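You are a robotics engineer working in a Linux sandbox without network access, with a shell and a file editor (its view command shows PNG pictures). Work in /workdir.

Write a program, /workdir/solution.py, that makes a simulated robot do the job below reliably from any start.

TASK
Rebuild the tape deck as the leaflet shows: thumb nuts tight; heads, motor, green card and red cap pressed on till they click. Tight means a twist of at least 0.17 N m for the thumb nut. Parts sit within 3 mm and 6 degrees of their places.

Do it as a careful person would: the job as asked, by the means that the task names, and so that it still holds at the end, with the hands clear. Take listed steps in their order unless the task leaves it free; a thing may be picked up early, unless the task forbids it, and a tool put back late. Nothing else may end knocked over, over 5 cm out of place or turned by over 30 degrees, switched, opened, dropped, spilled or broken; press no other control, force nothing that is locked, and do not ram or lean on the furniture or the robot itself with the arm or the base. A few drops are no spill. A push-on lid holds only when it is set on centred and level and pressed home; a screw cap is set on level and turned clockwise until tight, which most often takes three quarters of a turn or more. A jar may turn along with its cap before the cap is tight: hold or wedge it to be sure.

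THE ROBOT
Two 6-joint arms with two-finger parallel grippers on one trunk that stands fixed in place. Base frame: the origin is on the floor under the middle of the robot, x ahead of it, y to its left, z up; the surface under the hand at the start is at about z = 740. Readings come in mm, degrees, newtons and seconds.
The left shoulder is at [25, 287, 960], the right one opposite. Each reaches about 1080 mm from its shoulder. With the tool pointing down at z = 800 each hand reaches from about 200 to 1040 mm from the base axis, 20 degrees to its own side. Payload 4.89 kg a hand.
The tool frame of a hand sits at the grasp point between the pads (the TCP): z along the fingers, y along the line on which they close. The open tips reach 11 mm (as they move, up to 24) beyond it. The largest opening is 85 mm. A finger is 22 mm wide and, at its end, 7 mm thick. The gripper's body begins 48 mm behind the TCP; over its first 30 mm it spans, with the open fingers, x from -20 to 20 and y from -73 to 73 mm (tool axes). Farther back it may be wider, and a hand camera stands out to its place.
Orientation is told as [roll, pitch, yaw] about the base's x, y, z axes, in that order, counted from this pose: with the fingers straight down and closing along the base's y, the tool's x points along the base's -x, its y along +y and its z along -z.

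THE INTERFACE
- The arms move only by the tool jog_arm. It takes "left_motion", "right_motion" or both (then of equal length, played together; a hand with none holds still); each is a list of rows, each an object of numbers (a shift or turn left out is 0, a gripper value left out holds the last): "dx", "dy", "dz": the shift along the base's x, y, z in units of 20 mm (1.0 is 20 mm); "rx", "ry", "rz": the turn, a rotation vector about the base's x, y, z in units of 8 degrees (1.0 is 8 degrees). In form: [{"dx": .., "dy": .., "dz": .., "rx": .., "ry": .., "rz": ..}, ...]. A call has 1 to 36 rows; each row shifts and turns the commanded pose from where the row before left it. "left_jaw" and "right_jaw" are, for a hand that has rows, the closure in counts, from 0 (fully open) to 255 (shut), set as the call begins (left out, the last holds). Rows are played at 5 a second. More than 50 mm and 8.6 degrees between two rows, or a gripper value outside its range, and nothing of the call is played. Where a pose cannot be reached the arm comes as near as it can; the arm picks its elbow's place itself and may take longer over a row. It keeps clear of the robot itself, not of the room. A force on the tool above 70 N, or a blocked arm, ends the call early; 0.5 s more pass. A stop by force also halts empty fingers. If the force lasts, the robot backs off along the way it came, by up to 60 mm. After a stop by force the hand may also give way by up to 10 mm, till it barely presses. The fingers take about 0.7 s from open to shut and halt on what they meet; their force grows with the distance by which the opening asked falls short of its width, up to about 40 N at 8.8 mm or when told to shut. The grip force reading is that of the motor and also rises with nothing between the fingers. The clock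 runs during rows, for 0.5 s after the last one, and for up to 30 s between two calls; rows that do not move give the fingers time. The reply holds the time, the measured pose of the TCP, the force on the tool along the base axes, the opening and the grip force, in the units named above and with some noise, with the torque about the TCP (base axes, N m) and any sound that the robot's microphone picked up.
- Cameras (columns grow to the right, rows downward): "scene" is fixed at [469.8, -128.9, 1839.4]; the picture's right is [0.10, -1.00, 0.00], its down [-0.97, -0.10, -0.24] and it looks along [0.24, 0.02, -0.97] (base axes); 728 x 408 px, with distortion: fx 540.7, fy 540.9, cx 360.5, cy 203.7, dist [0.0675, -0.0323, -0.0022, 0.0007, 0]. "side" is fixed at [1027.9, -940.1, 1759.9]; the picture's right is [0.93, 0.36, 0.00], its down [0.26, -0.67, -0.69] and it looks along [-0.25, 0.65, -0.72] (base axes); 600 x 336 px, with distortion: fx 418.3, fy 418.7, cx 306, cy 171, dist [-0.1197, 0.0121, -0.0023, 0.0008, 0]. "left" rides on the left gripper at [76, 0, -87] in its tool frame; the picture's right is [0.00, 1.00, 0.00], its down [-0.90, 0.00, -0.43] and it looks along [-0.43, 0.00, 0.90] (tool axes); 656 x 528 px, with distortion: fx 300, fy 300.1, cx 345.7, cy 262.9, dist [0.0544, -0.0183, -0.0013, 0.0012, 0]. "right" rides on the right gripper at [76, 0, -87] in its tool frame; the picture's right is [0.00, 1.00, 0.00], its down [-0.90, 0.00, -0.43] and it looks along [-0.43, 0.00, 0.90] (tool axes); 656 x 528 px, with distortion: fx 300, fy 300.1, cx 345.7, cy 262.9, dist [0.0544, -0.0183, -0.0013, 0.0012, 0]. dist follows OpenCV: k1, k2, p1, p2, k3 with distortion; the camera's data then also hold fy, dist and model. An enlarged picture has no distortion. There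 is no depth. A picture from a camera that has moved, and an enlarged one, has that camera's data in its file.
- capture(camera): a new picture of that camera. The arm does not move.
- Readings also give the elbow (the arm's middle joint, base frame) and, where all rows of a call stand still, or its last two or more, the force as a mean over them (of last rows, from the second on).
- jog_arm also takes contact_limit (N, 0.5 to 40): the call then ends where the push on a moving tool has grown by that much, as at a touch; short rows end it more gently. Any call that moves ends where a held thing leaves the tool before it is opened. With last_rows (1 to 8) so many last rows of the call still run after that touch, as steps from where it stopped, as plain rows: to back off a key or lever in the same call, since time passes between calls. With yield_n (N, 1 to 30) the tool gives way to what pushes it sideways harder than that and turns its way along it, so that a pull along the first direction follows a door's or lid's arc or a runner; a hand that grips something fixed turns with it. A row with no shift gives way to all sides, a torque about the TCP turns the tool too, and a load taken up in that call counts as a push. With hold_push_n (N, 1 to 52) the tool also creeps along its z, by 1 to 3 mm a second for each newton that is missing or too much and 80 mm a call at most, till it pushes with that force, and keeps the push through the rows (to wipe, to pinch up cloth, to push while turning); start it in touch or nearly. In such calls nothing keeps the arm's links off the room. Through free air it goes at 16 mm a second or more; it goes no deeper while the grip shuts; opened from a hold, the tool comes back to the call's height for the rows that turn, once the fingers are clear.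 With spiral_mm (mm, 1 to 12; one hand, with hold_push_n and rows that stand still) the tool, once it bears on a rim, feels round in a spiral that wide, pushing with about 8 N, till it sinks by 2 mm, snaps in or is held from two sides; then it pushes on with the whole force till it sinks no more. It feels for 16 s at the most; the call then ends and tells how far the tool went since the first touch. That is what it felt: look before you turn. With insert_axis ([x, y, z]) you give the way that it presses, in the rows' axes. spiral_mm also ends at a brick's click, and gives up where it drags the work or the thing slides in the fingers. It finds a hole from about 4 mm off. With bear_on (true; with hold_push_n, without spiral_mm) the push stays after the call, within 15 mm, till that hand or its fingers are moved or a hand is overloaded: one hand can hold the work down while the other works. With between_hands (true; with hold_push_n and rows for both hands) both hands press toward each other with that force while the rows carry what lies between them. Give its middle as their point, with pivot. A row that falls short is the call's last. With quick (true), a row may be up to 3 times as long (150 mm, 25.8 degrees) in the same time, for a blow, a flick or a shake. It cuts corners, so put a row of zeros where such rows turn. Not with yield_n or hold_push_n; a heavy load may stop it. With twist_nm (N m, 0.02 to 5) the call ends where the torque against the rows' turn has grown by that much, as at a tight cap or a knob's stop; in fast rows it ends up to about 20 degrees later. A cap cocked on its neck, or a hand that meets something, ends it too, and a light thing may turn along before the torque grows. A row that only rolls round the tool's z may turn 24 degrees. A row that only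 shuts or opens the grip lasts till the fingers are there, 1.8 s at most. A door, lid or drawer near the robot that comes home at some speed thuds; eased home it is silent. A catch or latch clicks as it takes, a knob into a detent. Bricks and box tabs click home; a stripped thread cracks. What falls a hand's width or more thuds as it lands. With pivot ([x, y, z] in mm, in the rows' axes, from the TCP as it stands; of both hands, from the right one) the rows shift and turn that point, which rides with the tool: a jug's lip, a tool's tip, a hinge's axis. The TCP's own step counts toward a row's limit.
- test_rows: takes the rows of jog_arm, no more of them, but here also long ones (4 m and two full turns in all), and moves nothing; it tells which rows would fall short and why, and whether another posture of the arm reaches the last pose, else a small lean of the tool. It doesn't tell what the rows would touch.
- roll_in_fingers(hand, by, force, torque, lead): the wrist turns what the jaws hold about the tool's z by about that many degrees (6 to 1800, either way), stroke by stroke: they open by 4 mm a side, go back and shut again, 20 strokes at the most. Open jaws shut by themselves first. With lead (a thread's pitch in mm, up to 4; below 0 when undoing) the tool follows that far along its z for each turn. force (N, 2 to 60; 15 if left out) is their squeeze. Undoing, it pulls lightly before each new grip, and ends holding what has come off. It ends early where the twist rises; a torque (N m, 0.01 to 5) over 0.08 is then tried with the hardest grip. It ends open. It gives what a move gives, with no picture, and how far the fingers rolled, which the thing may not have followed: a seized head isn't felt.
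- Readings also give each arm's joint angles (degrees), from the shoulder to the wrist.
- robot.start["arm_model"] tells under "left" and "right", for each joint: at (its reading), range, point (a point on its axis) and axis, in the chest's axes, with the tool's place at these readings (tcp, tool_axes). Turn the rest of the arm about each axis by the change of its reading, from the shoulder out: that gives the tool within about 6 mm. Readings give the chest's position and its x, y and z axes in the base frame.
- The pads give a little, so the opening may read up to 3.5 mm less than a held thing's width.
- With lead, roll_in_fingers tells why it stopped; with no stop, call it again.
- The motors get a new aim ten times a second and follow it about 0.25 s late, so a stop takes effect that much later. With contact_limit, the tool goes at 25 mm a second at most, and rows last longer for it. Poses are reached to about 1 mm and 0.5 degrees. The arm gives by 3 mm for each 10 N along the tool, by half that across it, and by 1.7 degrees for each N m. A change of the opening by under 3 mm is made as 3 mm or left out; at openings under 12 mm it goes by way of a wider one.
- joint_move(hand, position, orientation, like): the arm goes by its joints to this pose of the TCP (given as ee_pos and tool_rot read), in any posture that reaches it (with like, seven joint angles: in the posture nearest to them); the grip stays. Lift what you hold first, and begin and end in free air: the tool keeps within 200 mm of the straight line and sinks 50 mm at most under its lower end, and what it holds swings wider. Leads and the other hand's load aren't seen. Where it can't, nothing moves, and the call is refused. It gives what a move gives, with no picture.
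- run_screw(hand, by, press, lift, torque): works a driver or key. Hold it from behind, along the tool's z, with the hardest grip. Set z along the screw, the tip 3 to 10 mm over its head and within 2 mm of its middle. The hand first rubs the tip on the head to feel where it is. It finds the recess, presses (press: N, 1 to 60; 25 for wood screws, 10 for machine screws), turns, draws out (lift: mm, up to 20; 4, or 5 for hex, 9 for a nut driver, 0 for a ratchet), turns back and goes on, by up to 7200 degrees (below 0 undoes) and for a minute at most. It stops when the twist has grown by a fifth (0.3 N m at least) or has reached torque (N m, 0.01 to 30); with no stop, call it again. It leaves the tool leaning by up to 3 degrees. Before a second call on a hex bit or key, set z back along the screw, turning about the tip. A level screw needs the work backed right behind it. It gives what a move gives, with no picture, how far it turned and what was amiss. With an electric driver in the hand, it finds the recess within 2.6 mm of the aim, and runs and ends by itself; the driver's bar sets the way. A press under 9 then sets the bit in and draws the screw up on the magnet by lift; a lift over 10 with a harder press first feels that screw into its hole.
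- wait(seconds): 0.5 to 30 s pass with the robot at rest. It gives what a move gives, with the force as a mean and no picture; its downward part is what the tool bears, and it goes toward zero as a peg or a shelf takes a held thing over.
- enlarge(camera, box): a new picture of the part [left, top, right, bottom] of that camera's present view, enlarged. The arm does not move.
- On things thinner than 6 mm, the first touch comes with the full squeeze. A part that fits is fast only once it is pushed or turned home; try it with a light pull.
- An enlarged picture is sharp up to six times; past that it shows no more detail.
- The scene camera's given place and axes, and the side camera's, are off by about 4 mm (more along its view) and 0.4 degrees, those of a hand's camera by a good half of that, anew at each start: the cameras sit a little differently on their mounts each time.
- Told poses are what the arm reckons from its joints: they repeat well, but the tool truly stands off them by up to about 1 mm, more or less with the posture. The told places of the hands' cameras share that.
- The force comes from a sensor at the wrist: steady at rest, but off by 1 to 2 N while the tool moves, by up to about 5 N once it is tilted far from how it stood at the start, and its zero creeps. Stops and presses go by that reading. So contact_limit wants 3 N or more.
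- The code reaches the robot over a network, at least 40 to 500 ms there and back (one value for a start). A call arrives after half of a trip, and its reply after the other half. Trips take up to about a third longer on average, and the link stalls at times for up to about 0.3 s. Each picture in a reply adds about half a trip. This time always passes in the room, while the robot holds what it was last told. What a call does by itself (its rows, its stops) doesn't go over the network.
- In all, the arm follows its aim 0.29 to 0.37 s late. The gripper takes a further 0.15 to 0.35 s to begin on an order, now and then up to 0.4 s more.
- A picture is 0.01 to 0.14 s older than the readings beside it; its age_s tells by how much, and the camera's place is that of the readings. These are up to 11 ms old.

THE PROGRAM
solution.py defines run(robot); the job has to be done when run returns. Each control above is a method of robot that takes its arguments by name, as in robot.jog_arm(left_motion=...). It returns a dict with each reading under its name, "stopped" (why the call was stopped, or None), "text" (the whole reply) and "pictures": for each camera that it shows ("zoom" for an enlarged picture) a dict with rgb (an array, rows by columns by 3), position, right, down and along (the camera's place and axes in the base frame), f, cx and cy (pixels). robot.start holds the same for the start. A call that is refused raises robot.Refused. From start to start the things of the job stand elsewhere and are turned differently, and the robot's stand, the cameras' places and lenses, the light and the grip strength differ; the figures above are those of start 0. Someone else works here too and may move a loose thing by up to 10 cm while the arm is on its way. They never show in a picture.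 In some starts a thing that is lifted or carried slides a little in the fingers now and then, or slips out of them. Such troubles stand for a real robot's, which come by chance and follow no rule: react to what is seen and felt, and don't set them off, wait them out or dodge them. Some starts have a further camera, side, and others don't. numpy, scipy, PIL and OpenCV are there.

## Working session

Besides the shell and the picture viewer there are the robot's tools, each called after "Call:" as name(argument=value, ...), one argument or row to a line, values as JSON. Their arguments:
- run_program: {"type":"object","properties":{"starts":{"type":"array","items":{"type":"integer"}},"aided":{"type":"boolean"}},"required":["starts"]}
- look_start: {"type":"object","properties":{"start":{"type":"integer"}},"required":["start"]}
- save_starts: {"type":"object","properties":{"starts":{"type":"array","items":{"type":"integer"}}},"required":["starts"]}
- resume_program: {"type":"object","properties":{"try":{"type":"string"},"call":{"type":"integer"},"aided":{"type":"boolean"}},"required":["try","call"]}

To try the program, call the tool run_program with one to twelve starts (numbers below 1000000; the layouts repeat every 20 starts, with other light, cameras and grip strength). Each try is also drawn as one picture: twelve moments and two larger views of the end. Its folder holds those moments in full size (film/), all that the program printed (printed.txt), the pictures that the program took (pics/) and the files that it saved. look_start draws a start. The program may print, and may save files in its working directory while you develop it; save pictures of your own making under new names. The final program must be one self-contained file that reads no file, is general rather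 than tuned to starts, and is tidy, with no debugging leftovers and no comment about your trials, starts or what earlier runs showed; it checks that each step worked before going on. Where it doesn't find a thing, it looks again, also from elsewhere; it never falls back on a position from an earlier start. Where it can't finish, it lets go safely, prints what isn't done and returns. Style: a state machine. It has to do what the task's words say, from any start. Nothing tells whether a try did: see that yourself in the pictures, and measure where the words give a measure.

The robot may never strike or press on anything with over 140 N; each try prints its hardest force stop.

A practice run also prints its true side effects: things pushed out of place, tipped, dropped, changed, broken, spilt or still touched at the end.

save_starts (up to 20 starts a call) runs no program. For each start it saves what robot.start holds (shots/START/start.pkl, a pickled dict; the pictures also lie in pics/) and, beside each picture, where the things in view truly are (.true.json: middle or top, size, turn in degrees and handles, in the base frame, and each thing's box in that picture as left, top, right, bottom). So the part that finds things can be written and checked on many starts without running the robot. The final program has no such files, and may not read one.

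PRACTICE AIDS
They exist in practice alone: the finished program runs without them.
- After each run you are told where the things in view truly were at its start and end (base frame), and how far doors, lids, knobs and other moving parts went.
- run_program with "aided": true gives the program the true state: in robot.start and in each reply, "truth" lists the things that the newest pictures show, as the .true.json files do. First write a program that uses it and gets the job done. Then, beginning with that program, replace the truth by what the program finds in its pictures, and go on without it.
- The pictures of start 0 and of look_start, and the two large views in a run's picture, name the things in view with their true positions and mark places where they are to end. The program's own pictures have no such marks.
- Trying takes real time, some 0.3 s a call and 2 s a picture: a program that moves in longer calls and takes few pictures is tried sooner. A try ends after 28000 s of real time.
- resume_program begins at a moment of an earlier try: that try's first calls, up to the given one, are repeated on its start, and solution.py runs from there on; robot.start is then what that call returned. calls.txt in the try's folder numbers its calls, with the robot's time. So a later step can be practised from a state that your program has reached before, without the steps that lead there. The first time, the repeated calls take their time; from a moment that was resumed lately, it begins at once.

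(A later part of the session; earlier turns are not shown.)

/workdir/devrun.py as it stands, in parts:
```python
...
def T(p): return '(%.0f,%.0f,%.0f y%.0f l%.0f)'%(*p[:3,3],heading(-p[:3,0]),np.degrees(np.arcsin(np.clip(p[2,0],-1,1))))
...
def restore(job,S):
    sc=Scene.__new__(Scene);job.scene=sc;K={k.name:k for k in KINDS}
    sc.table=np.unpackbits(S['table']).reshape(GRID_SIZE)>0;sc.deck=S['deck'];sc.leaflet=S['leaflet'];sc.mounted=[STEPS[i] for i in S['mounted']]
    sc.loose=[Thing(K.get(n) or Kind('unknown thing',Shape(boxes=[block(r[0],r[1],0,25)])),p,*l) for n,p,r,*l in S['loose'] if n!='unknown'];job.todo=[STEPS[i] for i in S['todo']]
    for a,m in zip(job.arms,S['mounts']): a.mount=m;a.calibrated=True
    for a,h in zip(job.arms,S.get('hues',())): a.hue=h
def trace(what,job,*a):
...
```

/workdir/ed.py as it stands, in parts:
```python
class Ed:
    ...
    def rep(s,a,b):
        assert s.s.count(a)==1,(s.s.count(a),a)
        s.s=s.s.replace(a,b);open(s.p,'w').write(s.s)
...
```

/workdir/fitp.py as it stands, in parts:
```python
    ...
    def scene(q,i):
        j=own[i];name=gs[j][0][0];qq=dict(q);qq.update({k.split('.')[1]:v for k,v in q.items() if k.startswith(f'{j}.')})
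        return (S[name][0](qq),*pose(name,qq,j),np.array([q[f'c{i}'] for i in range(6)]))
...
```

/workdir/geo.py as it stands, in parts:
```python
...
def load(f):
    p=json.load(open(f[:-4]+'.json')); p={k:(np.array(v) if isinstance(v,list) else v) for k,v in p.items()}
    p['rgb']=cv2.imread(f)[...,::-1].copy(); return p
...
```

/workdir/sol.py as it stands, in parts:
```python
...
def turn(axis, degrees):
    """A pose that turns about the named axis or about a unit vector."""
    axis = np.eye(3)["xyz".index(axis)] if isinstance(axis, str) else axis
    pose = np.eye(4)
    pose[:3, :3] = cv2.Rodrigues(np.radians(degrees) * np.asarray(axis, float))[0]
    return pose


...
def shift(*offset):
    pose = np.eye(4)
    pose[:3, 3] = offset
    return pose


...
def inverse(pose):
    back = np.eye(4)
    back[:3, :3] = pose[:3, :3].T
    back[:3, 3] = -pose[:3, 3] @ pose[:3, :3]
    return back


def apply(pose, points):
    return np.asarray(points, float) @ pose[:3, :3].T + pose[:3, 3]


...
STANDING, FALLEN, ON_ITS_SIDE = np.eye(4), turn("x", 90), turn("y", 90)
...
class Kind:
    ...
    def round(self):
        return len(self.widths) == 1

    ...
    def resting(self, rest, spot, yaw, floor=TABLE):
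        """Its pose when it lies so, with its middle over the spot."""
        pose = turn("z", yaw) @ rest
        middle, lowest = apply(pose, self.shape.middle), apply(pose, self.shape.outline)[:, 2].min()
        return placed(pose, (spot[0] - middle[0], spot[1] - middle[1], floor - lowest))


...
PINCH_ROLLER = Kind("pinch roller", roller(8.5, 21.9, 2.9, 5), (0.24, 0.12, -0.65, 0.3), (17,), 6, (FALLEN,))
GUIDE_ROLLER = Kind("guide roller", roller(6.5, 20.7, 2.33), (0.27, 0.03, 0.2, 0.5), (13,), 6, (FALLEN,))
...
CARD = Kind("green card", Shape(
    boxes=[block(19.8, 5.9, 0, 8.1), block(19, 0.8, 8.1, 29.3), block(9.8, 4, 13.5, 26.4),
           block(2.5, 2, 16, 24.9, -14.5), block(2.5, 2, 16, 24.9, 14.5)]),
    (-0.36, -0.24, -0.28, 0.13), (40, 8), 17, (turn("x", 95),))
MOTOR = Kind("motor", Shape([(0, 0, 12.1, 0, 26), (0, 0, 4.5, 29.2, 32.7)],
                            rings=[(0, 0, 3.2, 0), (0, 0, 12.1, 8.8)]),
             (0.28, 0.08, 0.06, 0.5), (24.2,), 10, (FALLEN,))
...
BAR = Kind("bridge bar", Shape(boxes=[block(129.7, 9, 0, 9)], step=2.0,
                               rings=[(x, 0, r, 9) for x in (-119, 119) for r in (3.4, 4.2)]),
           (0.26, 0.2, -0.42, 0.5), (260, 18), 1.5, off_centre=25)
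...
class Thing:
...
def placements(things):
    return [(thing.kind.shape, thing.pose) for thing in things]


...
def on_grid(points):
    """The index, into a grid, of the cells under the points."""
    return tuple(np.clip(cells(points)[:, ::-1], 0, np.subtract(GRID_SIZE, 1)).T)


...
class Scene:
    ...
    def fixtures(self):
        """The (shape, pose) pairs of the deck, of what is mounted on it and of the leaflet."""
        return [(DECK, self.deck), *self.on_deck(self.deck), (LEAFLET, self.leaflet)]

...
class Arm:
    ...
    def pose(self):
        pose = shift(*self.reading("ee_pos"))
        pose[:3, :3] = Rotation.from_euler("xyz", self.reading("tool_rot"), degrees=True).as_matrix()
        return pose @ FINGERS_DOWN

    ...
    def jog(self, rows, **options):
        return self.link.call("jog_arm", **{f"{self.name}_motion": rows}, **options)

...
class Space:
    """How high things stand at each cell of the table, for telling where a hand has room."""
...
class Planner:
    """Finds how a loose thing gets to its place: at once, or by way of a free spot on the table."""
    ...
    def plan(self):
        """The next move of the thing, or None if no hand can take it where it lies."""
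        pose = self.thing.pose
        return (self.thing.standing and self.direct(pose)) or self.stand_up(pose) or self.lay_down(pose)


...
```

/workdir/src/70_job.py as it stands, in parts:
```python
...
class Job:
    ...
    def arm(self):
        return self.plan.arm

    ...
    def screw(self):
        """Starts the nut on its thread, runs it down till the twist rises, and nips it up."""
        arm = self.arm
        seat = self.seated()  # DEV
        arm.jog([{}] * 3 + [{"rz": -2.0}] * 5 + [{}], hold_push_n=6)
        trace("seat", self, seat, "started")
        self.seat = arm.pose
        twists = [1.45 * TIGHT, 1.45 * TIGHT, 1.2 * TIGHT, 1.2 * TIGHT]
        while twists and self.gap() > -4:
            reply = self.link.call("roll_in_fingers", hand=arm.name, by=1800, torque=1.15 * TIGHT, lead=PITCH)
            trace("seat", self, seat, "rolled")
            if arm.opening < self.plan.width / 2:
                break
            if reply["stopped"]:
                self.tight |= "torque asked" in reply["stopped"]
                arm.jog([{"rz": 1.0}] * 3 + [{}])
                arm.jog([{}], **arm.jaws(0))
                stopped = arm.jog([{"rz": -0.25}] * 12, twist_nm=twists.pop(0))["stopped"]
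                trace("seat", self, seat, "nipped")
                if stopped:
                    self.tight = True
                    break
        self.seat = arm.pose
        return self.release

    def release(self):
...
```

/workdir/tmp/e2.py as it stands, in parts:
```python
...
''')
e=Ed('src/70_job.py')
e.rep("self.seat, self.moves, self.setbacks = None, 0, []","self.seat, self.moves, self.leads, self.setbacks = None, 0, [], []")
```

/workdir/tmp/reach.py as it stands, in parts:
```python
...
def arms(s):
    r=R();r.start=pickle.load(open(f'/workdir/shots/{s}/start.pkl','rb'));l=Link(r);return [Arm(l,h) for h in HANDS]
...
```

Call:
run_program(
  starts=[108,114,113,56],
)

```text
start 108: the program ran to its end; ended at 899 s after 247 calls; force stops 0; side effects: none; picture: runs/035_start108/film.png
truly, at the start (base frame, mm): deck chassis middle [688.0, 76.0, 779.0], turned -87.0 degrees; dull drum half middle [835.0, 463.0, 752.0], turned -24.0 degrees; shiny drum half middle [884.0, -264.0, 751.0], turned 48.0 degrees; large cam gear middle [501.0, 397.0, 749.0], turned -31.0 degrees; reel table middle [637.0, -298.0, 751.0], turned -70.0 degrees; reel table middle [627.0, 282.0, 751.0], turned -99.0 degrees; idler gear middle [770.0, -120.0, 748.0], turned -67.0 degrees; small gear middle [697.0, 298.0, 748.0], turned -79.0 degrees; guide roller middle [556.0, -167.0, 750.0], turned -17.0 degrees; guide roller middle [836.0, 7.0, 750.0], turned 69.0 degrees; pinch roller middle [589.0, -143.0, 751.0], turned -83.0 degrees; bridge bar middle [549.0, 133.0, 744.0], turned -85.0 degrees; roller cap middle [502.0, 263.0, 745.0], turned -20.0 degrees; loading motor middle [783.0, -373.0, 752.0], turned 65.0 degrees; erase head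 middle [693.0, 350.0, 747.0], turned -134.0 degrees; audio head middle [491.0, 139.0, 748.0], turned -40.0 degrees
truly, at the end (base frame, mm): deck chassis middle [687.0, 77.0, 779.0], turned -87.0 degrees; dull drum half middle [722.0, 109.0, 782.0], turned 175.0 degrees; shiny drum half middle [722.0, 110.0, 795.0], turned 81.0 degrees; large cam gear middle [501.0, 397.0, 749.0], turned -31.0 degrees; reel table middle [637.0, -298.0, 751.0], turned -70.0 degrees; reel table middle [627.0, 282.0, 751.0], turned -99.0 degrees; idler gear middle [770.0, -120.0, 748.0], turned -67.0 degrees; small gear middle [697.0, 298.0, 748.0], turned -79.0 degrees; guide roller middle [556.0, -167.0, 750.0], turned -17.0 degrees; guide roller middle [836.0, 7.0, 750.0], turned 69.0 degrees; pinch roller middle [589.0, -143.0, 751.0], turned -83.0 degrees; bridge bar middle [769.0, 82.0, 804.0], turned -87.0 degrees; roller cap middle [502.0, 263.0, 745.0], turned -20.0 degrees; loading motor middle [783.0, -373.0, 752.0], turned 65.0 degrees; erase head middle [693.0, 350.0, 747.0], turned -134.0 degrees; audio head middle [491.0, 139.0, 748.0], turned -40.0 degrees
The tape deck is rebuilt.

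start 114: the program ran to its end; ended at 909 s after 225 calls; force stops 0; side effects: none; picture: runs/035_start114/film.png
truly, at the start (base frame, mm): deck chassis middle [808.0, -73.0, 779.0], turned -90.0 degrees; dull drum half middle [767.0, 171.0, 752.0], turned 6.0 degrees; shiny drum half middle [904.0, -277.0, 751.0], turned 176.0 degrees; large cam gear middle [785.0, 268.0, 749.0], turned 104.0 degrees; reel table middle [1015.0, -391.0, 751.0], turned -79.0 degrees; reel table middle [1049.0, 238.0, 751.0], turned -146.0 degrees; idler gear middle [686.0, -428.0, 748.0], turned -84.0 degrees; small gear middle [590.0, 173.0, 748.0], turned 125.0 degrees; guide roller middle [780.0, -316.0, 750.0], turned -170.0 degrees; guide roller middle [811.0, 108.0, 750.0], turned -105.0 degrees; pinch roller middle [799.0, -528.0, 751.0], turned 174.0 degrees; bridge bar middle [613.0, -160.0, 744.0], turned 74.0 degrees; roller cap middle [933.0, 75.0, 745.0], turned 36.0 degrees; loading motor middle [826.0, -296.0, 752.0], turned 108.0 degrees; erase head middle [694.0, 201.0, 747.0], turned 156.0 degrees; audio head middle [871.0, -433.0, 748.0], turned -120.0 degrees
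truly, at the end (base frame, mm): deck chassis middle [808.0, -72.0, 779.0], turned -90.0 degrees; dull drum half middle [844.0, -42.0, 782.0], turned 125.0 degrees; shiny drum half middle [844.0, -42.0, 795.0], turned 175.0 degrees; large cam gear middle [785.0, 268.0, 749.0], turned 104.0 degrees; reel table middle [1015.0, -391.0, 751.0], turned -79.0 degrees; reel table middle [1049.0, 238.0, 751.0], turned -146.0 degrees; idler gear middle [686.0, -428.0, 748.0], turned -84.0 degrees; small gear middle [590.0, 173.0, 748.0], turned 125.0 degrees; guide roller middle [780.0, -316.0, 750.0], turned -170.0 degrees; guide roller middle [811.0, 108.0, 750.0], turned -105.0 degrees; pinch roller middle [799.0, -528.0, 751.0], turned 174.0 degrees; bridge bar middle [890.0, -72.0, 804.0], turned 90.0 degrees; roller cap middle [933.0, 75.0, 745.0], turned 36.0 degrees; loading motor middle [826.0, -296.0, 752.0], turned 108.0 degrees; erase head middle [694.0, 201.0, 747.0], turned 156.0 degrees; audio head middle [871.0, -433.0, 748.0], turned -120.0 degrees
The tape deck is rebuilt.
Traceback (most recent call last):
  File "/workdir/devrun.py", line 106, in main
    if after: after(job)
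              ~~~~~^^^^^
  File "/workdir/tmp/exp_tight.py", line 9, in measure
    job.travel(arm,raised(seat.pick,45),40)
    ~~~~~~~~~~^^^^^^^^^^^^^^^^^^^^^^^^^^^^^
  File "/workdir/sol.py", line 1417, in travel
    way = space.route(arm, goal, max(arm.opening, opening or 0), load)
  File "/workdir/sol.py", line 1123, in route
    raise Trouble(f"the {arm.name} arm has no free way")
sol.Trouble: the left arm has no free way

start 113: the program ran to its end; ended at 922 s after 256 calls; force stops 0; side effects: none; picture: runs/035_start113/film.png
truly, at the start (base frame, mm): deck chassis middle [731.0, -61.0, 779.0], turned -89.0 degrees; dull drum half middle [694.0, 134.0, 752.0], turned -94.0 degrees; shiny drum half middle [507.0, -282.0, 751.0], turned -113.0 degrees; large cam gear middle [848.0, 376.0, 749.0], turned 1.0 degrees; reel table middle [790.0, -280.0, 751.0], turned -5.0 degrees; reel table middle [645.0, 276.0, 751.0], turned 96.0 degrees; idler gear middle [719.0, -405.0, 748.0], turned 97.0 degrees; small gear middle [872.0, 75.0, 748.0], turned -43.0 degrees; guide roller middle [674.0, -384.0, 750.0], turned -172.0 degrees; guide roller middle [820.0, 321.0, 750.0], turned -176.0 degrees; pinch roller middle [500.0, -51.0, 751.0], turned 180.0 degrees; bridge bar middle [573.0, -44.0, 744.0], turned -96.0 degrees; roller cap middle [484.0, 62.0, 745.0], turned 135.0 degrees; loading motor middle [619.0, -247.0, 752.0], turned -165.0 degrees; erase head middle [522.0, 222.0, 747.0], turned 6.0 degrees; audio head middle [672.0, -265.0, 748.0], turned -91.0 degrees
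truly, at the end (base frame, mm): deck chassis middle [732.0, -60.0, 779.0], turned -89.0 degrees; dull drum half middle [768.0, -30.0, 782.0], turned 26.0 degrees; shiny drum half middle [767.0, -30.0, 795.0], turned -112.0 degrees; large cam gear middle [848.0, 376.0, 749.0], turned 1.0 degrees; reel table middle [790.0, -280.0, 751.0], turned -5.0 degrees; reel table middle [645.0, 276.0, 751.0], turned 96.0 degrees; idler gear middle [719.0, -405.0, 748.0], turned 97.0 degrees; small gear middle [872.0, 75.0, 748.0], turned -43.0 degrees; guide roller middle [674.0, -384.0, 750.0], turned -172.0 degrees; guide roller middle [820.0, 321.0, 750.0], turned -176.0 degrees; pinch roller middle [500.0, -51.0, 751.0], turned 180.0 degrees; bridge bar middle [814.0, -58.0, 804.0], turned -89.0 degrees; roller cap middle [484.0, 62.0, 745.0], turned 135.0 degrees; loading motor middle [619.0, -247.0, 752.0], turned -165.0 degrees; erase head middle [522.0, 222.0, 747.0], turned 6.0 degrees; audio head middle [672.0, -265.0, 748.0], turned -91.0 degrees
The tape deck is rebuilt.

start 56: the program ran to its end; ended at 1036 s after 260 calls; force stops 0; side effects: none; picture: runs/035_start56/film.png
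truly, at the start (base frame, mm): deck chassis middle [642.0, -103.0, 779.0], turned -88.0 degrees; dull drum half middle [674.0, 103.0, 752.0], turned 81.0 degrees; shiny drum half middle [516.0, -526.0, 751.0], turned 145.0 degrees; large cam gear middle [796.0, 193.0, 749.0], turned 171.0 degrees; reel table middle [692.0, -344.0, 751.0], turned 0.0 degrees; reel table middle [868.0, 288.0, 751.0], turned -130.0 degrees; idler gear middle [794.0, -499.0, 748.0], turned 85.0 degrees; small gear middle [626.0, 331.0, 748.0], turned -97.0 degrees; guide roller middle [720.0, -461.0, 750.0], turned -34.0 degrees; guide roller middle [726.0, 197.0, 750.0], turned 64.0 degrees; pinch roller middle [610.0, -309.0, 751.0], turned 36.0 degrees; bridge bar middle [504.0, -41.0, 744.0], turned -90.0 degrees; roller cap middle [612.0, 248.0, 745.0], turned 87.0 degrees; loading motor middle [724.0, -504.0, 752.0], turned -79.0 degrees; erase head middle [436.0, 176.0, 747.0], turned 120.0 degrees; audio head middle [536.0, -392.0, 748.0], turned -89.0 degrees
truly, at the end (base frame, mm): deck chassis middle [641.0, -103.0, 779.0], turned -88.0 degrees; dull drum half middle [677.0, -72.0, 782.0], turned -157.0 degrees; shiny drum half middle [677.0, -72.0, 795.0], turned 162.0 degrees; large cam gear middle [796.0, 193.0, 749.0], turned 171.0 degrees; reel table middle [692.0, -344.0, 751.0], turned 0.0 degrees; reel table middle [868.0, 288.0, 751.0], turned -130.0 degrees; idler gear middle [794.0, -499.0, 748.0], turned 85.0 degrees; small gear middle [626.0, 331.0, 748.0], turned -97.0 degrees; guide roller middle [720.0, -461.0, 750.0], turned -34.0 degrees; guide roller middle [726.0, 197.0, 750.0], turned 64.0 degrees; pinch roller middle [610.0, -309.0, 751.0],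 turned 36.0 degrees; bridge bar middle [724.0, -100.0, 804.0], turned -88.0 degrees; roller cap middle [612.0, 248.0, 745.0], turned 87.0 degrees; loading motor middle [724.0, -504.0, 752.0], turned -79.0 degrees; erase head middle [436.0, 176.0, 747.0], turned 120.0 degrees; audio head middle [536.0, -392.0, 748.0], turned -89.0 degrees
The tape deck is rebuilt.
```

```bash
cd /workdir; python scan.py 035; grep -E "UNDO|Error" runs/035*/log.txt | cut -c1-200
```

```text
035_start108 clicks 0 nips -0.18 -0.19 -0.18
035_start113 clicks 0 nips -0.23 -0.17 -0.22
     75 shiny dru: the fingers missed the shiny drum half
035_start114 clicks 0 nips -0.21 -0.19 -0.19
     204 :Traceback (most recent call la
035_start56 clicks 0 nips 0.25! -0.19 0.22! -0.19 -0.19
runs/035_start108/log.txt:UNDO left grip 35 0.14:3(-0.03>0.08) 0.17:4(0.00>0.11) 0.20:4(-0.01>0.14) 0.23:3(-0.01>0.06) 0.26:NO(0.01>-0.14)
runs/035_start108/log.txt:UNDO left grip 35 0.14:3(0.06>0.10) 0.17:4(-0.02>0.18) 0.20:NO(0.07>-0.03)
runs/035_start108/log.txt:UNDO right grip 35 0.14:3(0.00>0.16) 0.17:3(0.00>0.12) 0.20:4(-0.01>0.11) 0.23:NO(0.00>-0.03)
runs/035_start113/log.txt:UNDO right grip 36 0.14:3(-0.05>0.07) 0.17:4(0.01>0.12) 0.20:NO(0.00>-0.04)
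runs/035_start113/log.txt:UNDO left grip 35 0.14:3(-0.02>0.04) 0.17:4(-0.02>0.19) 0.20:4(0.02>0.13) 0.23:4(0.05>0.02) 0.26:4(-0.02>0.17)
runs/035_start113/log.txt:UNDO right grip 36 0.14:3(0.06>0.10) 0.17:4(0.06>0.22) 0.20:3(0.08>0.06) 0.23:NO(0.10>-0.07)
runs/035_start114/log.txt:UNDO right grip 36 0.14:3(0.02>0.18) 0.17:3(0.00>0.19) 0.20:3(0.01>0.06) 0.23:NO(-0.01>-0.10)
runs/035_start56/log.txt:UNDO left grip 29 0.14:3(0.01>0.12) 0.17:3(-0.03>0.13) 0.20:4(-0.01>0.12) 0.23:NO(0.00>-0.24)
runs/035_start56/log.txt:UNDO left grip 28 0.14:4(-0.04>0.10) 0.17:3(-0.02>0.18) 0.20:4(-0.02>0.08) 0.23:4(0.07>0.13) 0.26:6(0.08>0.04)
runs/035_start56/log.txt:UNDO right grip 29 0.14:3(0.09>0.08) 0.17:3(0.00>0.12) 0.20:4(-0.03>0.08) 0.23:NO(0.04>-0.14)
```

```bash
cd /workdir && python - <<'EOF'
from ed import Ed
e=Ed('src/70_job.py')
e.rep("""                if stopped:
                    self.tight = True
                    break
""","""                if stopped:
                    arm.jog([{"rz": -0.25}] * 4 + [{}])     # the wrist springs back after a stop
                    trace("seat", self, seat, "finished")
                    self.tight = True
                    break
""")
EOF
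sh build.sh; cat tmp/pl4.py | head -30; cat tmp/t_hunt.py
```

```text
import sys,time,pickle;sys.path[:0]=['/workdir','/workdir/tmp']
import devrun
from sol import *
from reach import arms
def desc(p):
    return '%s %.1f w%.0f %s>%s'%(p.arm.name[0],p.cost,p.width,devrun.T(p.pick),devrun.T(p.put))
class J: pass
rng=np.random.default_rng(int(sys.argv[1]))
j=J();j.arms=arms(0);devrun.restore(j,pickle.load(open('/workdir/runs/020_start5%s/ck/53.pkl'%sys.argv[1][0],'rb')));sc=j.scene
for st in j.todo:
    t=[t for t in sc.loose if t.kind is st.kind][0];k=t.kind;sc.loose.remove(t)
    sp=Space(sc.fixtures()+placements(sc.loose))
    (_,_,R,_,th),(_,_,r,_,h)=k.shape.cylinders if k.wheel else np.ones((2,5))
    for mode in ('hub','tilt','deck') if k.wheel else []:
        rest=turn('x',180 if mode!='tilt' else 180-np.degrees(np.arctan2(h-th,R-r)))
        for tr in range(500):
            if mode=='deck': pose=k.resting(rest,apply(sc.deck,(rng.uniform(-130,130),rng.uniform(-90,90),0)),rng.uniform(0,360),764)
            else: pose=k.resting(rest,(rng.uniform(500,930),rng.uniform(-420,420)),rng.uniform(0,360))
            o=apply(pose,k.shape.outline);pts=np.vstack([o,(o+o.mean(0))/2,o.mean(0)])
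            if (sp.heights[on_grid(pts)]<pts[:,2]+.1).all(): break
        else: print(k.name,'no room');continue
        q=Thing(k,pose,1);out=[];t0=time.time()
        for n in range(3):
            p=Planner(sc,j.arms,q,st).plan()
            if not p: out.append('NONE '+str(q.middle.round()));break
            q.pose=p.put@inverse(p.pick)@q.pose;tilt=np.degrees(np.arccos(q.pose[2,2]));out.append(desc(p)+' tilt %.0f'%tilt)
            if tilt<80: break
        print('  ',st.kind.name,mode,'%.1fs'%(time.time()-t0),' | '.join(out),flush=True)
    sc.mounted.append(st)
"""offline hunts: python3 tmp/t_hunt.py run[:n,n] ...   (n = first picture number)"""
import sys,glob,time,os;sys.path.insert(0,'/workdir/tmp')
from lv import *
import devrun,sol
class J: arms=[]
got=[]
sol.trace=lambda what,*a: got.append(a[-1])
ims=[]
for arg in sys.argv[1:]:
  run,_,sel=arg.partition(':')
  ns=[int(f[-7:-4]) for f in sorted(glob.glob('/workdir/runs/%s/views/*.pkl'%run)) if pickle.load(open(f,'rb')).get('what')=='wide']
  for i in range(0,len(ns),3):
    if sel and str(ns[i]) not in sel.split(','): continue
    vd=[lv(run,n) for n in ns[i:i+3]];vs=[v for v,d in vd];d=vd[0][1];j=J();devrun.restore(j,d['state']);sc=j.scene;kind=K[d['kind']]
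    oth=sc.fixtures()+placements(t for t in sc.loose if t.likeness>.6 or t.kind is kind);t0=time.time()
    t=hunt(vs,kind,d['spot'],d.get('reach',130),oth);things=sorted(got[-1],key=lambda q:-q.likeness);seen=[]
    for q in things:
        if all(np.linalg.norm(q.middle-r.middle)>3 or q.pose[:3,2]@r.pose[:3,2]<.95 for r in seen): seen.append(q)
    print(run[-2:],ns[i],kind.name,'%.0fs'%(time.time()-t0),' | '.join('%s %s %.2f'%(q.middle.round(),q.pose[:3,2],q.likeness) for q in seen[:2]),'standing' if t and t.standing else '',flush=True)
    if t and os.environ.get('PLAN'):
        from reach import arms
        A=arms(0);sc.loose=[q for q in sc.loose if distance(q.middle,t.middle)>15];st=j.todo[0];q=Thing(kind,t.pose,1)
        for n in range(4):
            t0=time.time();p=Planner(sc,A,q,st).plan()
            if not p or p.mounts: print('     ','ok' if p else 'NONE');break
            print('     ','%s %.1f w%.0f %s>%s %.0fs'%(p.arm.name[0],p.cost,p.width,devrun.T(p.pick),devrun.T(p.put),time.time()-t0));q.pose=p.put@inverse(p.pick)@q.pose

    if t:
        row=[]
        for v in vs:
            im=dbg.overlay(v,[(kind.shape,t.pose)],oth,scale=2);c=v.project(t.middle)[0]*2;w=int(2*2.6*kind.shape.radius*v.per_mm(t.middle));row.append(cv2.resize(cv2.getRectSubPix(im,(w,w),tuple(c)),(200,200)))
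        ims.append(np.vstack(row))
if ims: cv2.imwrite('/workdir/tmp/o.png',np.hstack(ims))
```

```bash
cd /workdir && cat > tmp/cover.py <<'EOF'
"""coverage of the planner for fallen parts: python tmp/cover.py run seed"""
import sys,time,pickle,glob;sys.path[:0]=['/workdir','/workdir/tmp']
import devrun,sol
from sol import *
from reach import arms
class J: pass
def desc(p): return '%s %.1f w%.0f %s>%s'%(p.arm.name[0],p.cost,p.width,devrun.T(p.pick),devrun.T(p.put))
def cases(run,seed,modes=('deck','deck','leaflet','side')):
    rng=np.random.default_rng(seed)
    ck=sorted(glob.glob('/workdir/runs/%s/ck/*.pkl'%run),key=lambda f:int(f.split('/')[-1][:-4]))[0]
    j=J();j.arms=arms(0);devrun.restore(j,pickle.load(open(ck,'rb')));sc=j.scene
    for st in j.todo:
        k=st.kind;ts=[t for t in sc.loose if t.kind is k]
        if ts: sc.loose.remove(ts[0])
        sp=Space(sc.fixtures()+placements(sc.loose))
        for mode in modes if k is not BAR else ():
            rests=[STANDING,*k.rests]+([turn('x',180)] if k not in (PINCH_ROLLER,GUIDE_ROLLER,MOTOR,CARD) else [])
            if k.wheel:
                (_,_,R,_,th),(_,_,r,_,h)=k.shape.cylinders;rests=[STANDING,turn('x',180-np.degrees(np.arctan2(h-th,R-r)))]
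            rest=rests[rng.integers(len(rests))];pose=None
            for tr in range(300):
                yaw=rng.uniform(0,360)
                if mode=='deck': p=k.resting(rest,apply(sc.deck,(rng.uniform(-130,130),rng.uniform(-90,90),0)),yaw,764)
                else:
                    if mode=='leaflet': a,b=apply(sc.leaflet,(0,rng.uniform(-200,200),0)),-sc.leaflet[:3,0]
                    else:
                        i=rng.integers(4);u=rng.uniform(-1,1);a=apply(sc.deck,[(135,95*u,0),(-135,95*u,0),(135*u,95,0),(135*u,-95,0)][i]);b=[sc.deck[:3,0],-sc.deck[:3,0],sc.deck[:3,1],-sc.deck[:3,1]][i]
                    p=k.resting(rest,a,yaw);p=shift(*(b*(2-((apply(p,k.shape.outline)-a)@b).min())))@p
                o=apply(p,k.shape.outline);pts=np.vstack([o,(o+o.mean(0))/2,o.mean(0)])
                if (sp.heights[on_grid(pts)]<pts[:,2]+1.5).all(): pose=p;break
            if pose is not None: yield j,st,mode,Thing(k,pose,1)
        sc.mounted.append(st)
if __name__=='__main__':
    n=bad=0
    for j,st,mode,q in cases(sys.argv[1],int(sys.argv[2])):
        t0=time.time();p=Planner(j.scene,j.arms,q,st).plan();n+=1;bad+=p is None
        if p is None or getattr(p,'rough',0): print('  ',st.kind.name,mode,apply(inverse(j.scene.deck),q.middle).round(),q.pose[:3,2].round(1),desc(p) if p else 'NONE','%.0fs'%(time.time()-t0),flush=True)
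    print(sys.argv[1],'no plan',bad,'of',n)
EOF
(python tmp/cover.py 034_start106 1 > tmp/o1.txt & python tmp/cover.py 034_start107 2 > tmp/o2.txt; wait); cat tmp/o1.txt tmp/o2.txt
```

```text
   thumb nut side [-149.  -36.  -12.] [0.9 0.4 0. ] NONE 1s
   guide roller leaflet [ 59. 177. -18.] [0.6 0.8 0. ] NONE 0s
   guide roller side [  63. -109.  -17.] [ 0.7 -0.7  0. ] NONE 1s
   guide roller side [-81. 109. -18.] [0.6 0.8 0. ] NONE 1s
   erase head leaflet [ 88. 178. -12.] [ 0. -0. -1.] NONE 0s
   red cap leaflet [-208.  183.  -18.] [ 0.5 -0.9  0. ] NONE 0s
   red cap side [  8. 103. -18.] [-1.  -0.1  0. ] NONE 1s
   black reel table leaflet [-75. 171. -11.] [ 0.4 -0.6 -0.7] NONE 1s
   small gear leaflet [-14. 176. -15.] [-0.1  0.9 -0.5] NONE 0s
   thumb nut leaflet [ 20. 181. -12.] [-1.   0.2  0. ] NONE 1s
034_start106 no plan 10 of 72
   pinch roller leaflet [187.  18. -15.] [-0.4  0.9  0. ] NONE 1s
   motor deck [-56.  -2.  12.] [-1.   0.3  0. ] NONE 1s
   idler gear deck [  7. -14.  11.] [ 0.7 -0.  -0.7] NONE 1s
   large cam gear deck [-51. -24.  11.] [ 0.4 -0.3 -0.8] NONE 1s
   thumb nut side [149. -90. -17.] [-0.  0. -1.] NONE 1s
034_start107 no plan 5 of 72
```

```bash
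cd /workdir && ls && cat build.sh && wc -l src/*.py && cat tmp/wrap.py
```

```text
__pycache__
an.py
build.sh
dbg.py
devlib.py
devrun.py
ed.py
f.sh
final.py
fitch.py
fitch2.py
fitch3.py
fitp.py
g.sh
geo.py
lg.sh
mont.py
pics
runs
scan.py
shots
sol.py
solution.py
src
start0
strip.py
tmp
cat src/*.py > sol.py
  176 src/10_base.py
  147 src/20_things.py
  283 src/30_vision.py
  275 src/40_scene.py
  163 src/50_arm.py
  239 src/60_plan.py
   69 src/65_hunt.py
  542 src/70_job.py
 1894 total
import sys; sys.path[:0]=['/workdir','/workdir/tmp']
import devrun
def run(robot): devrun.main(robot)
```

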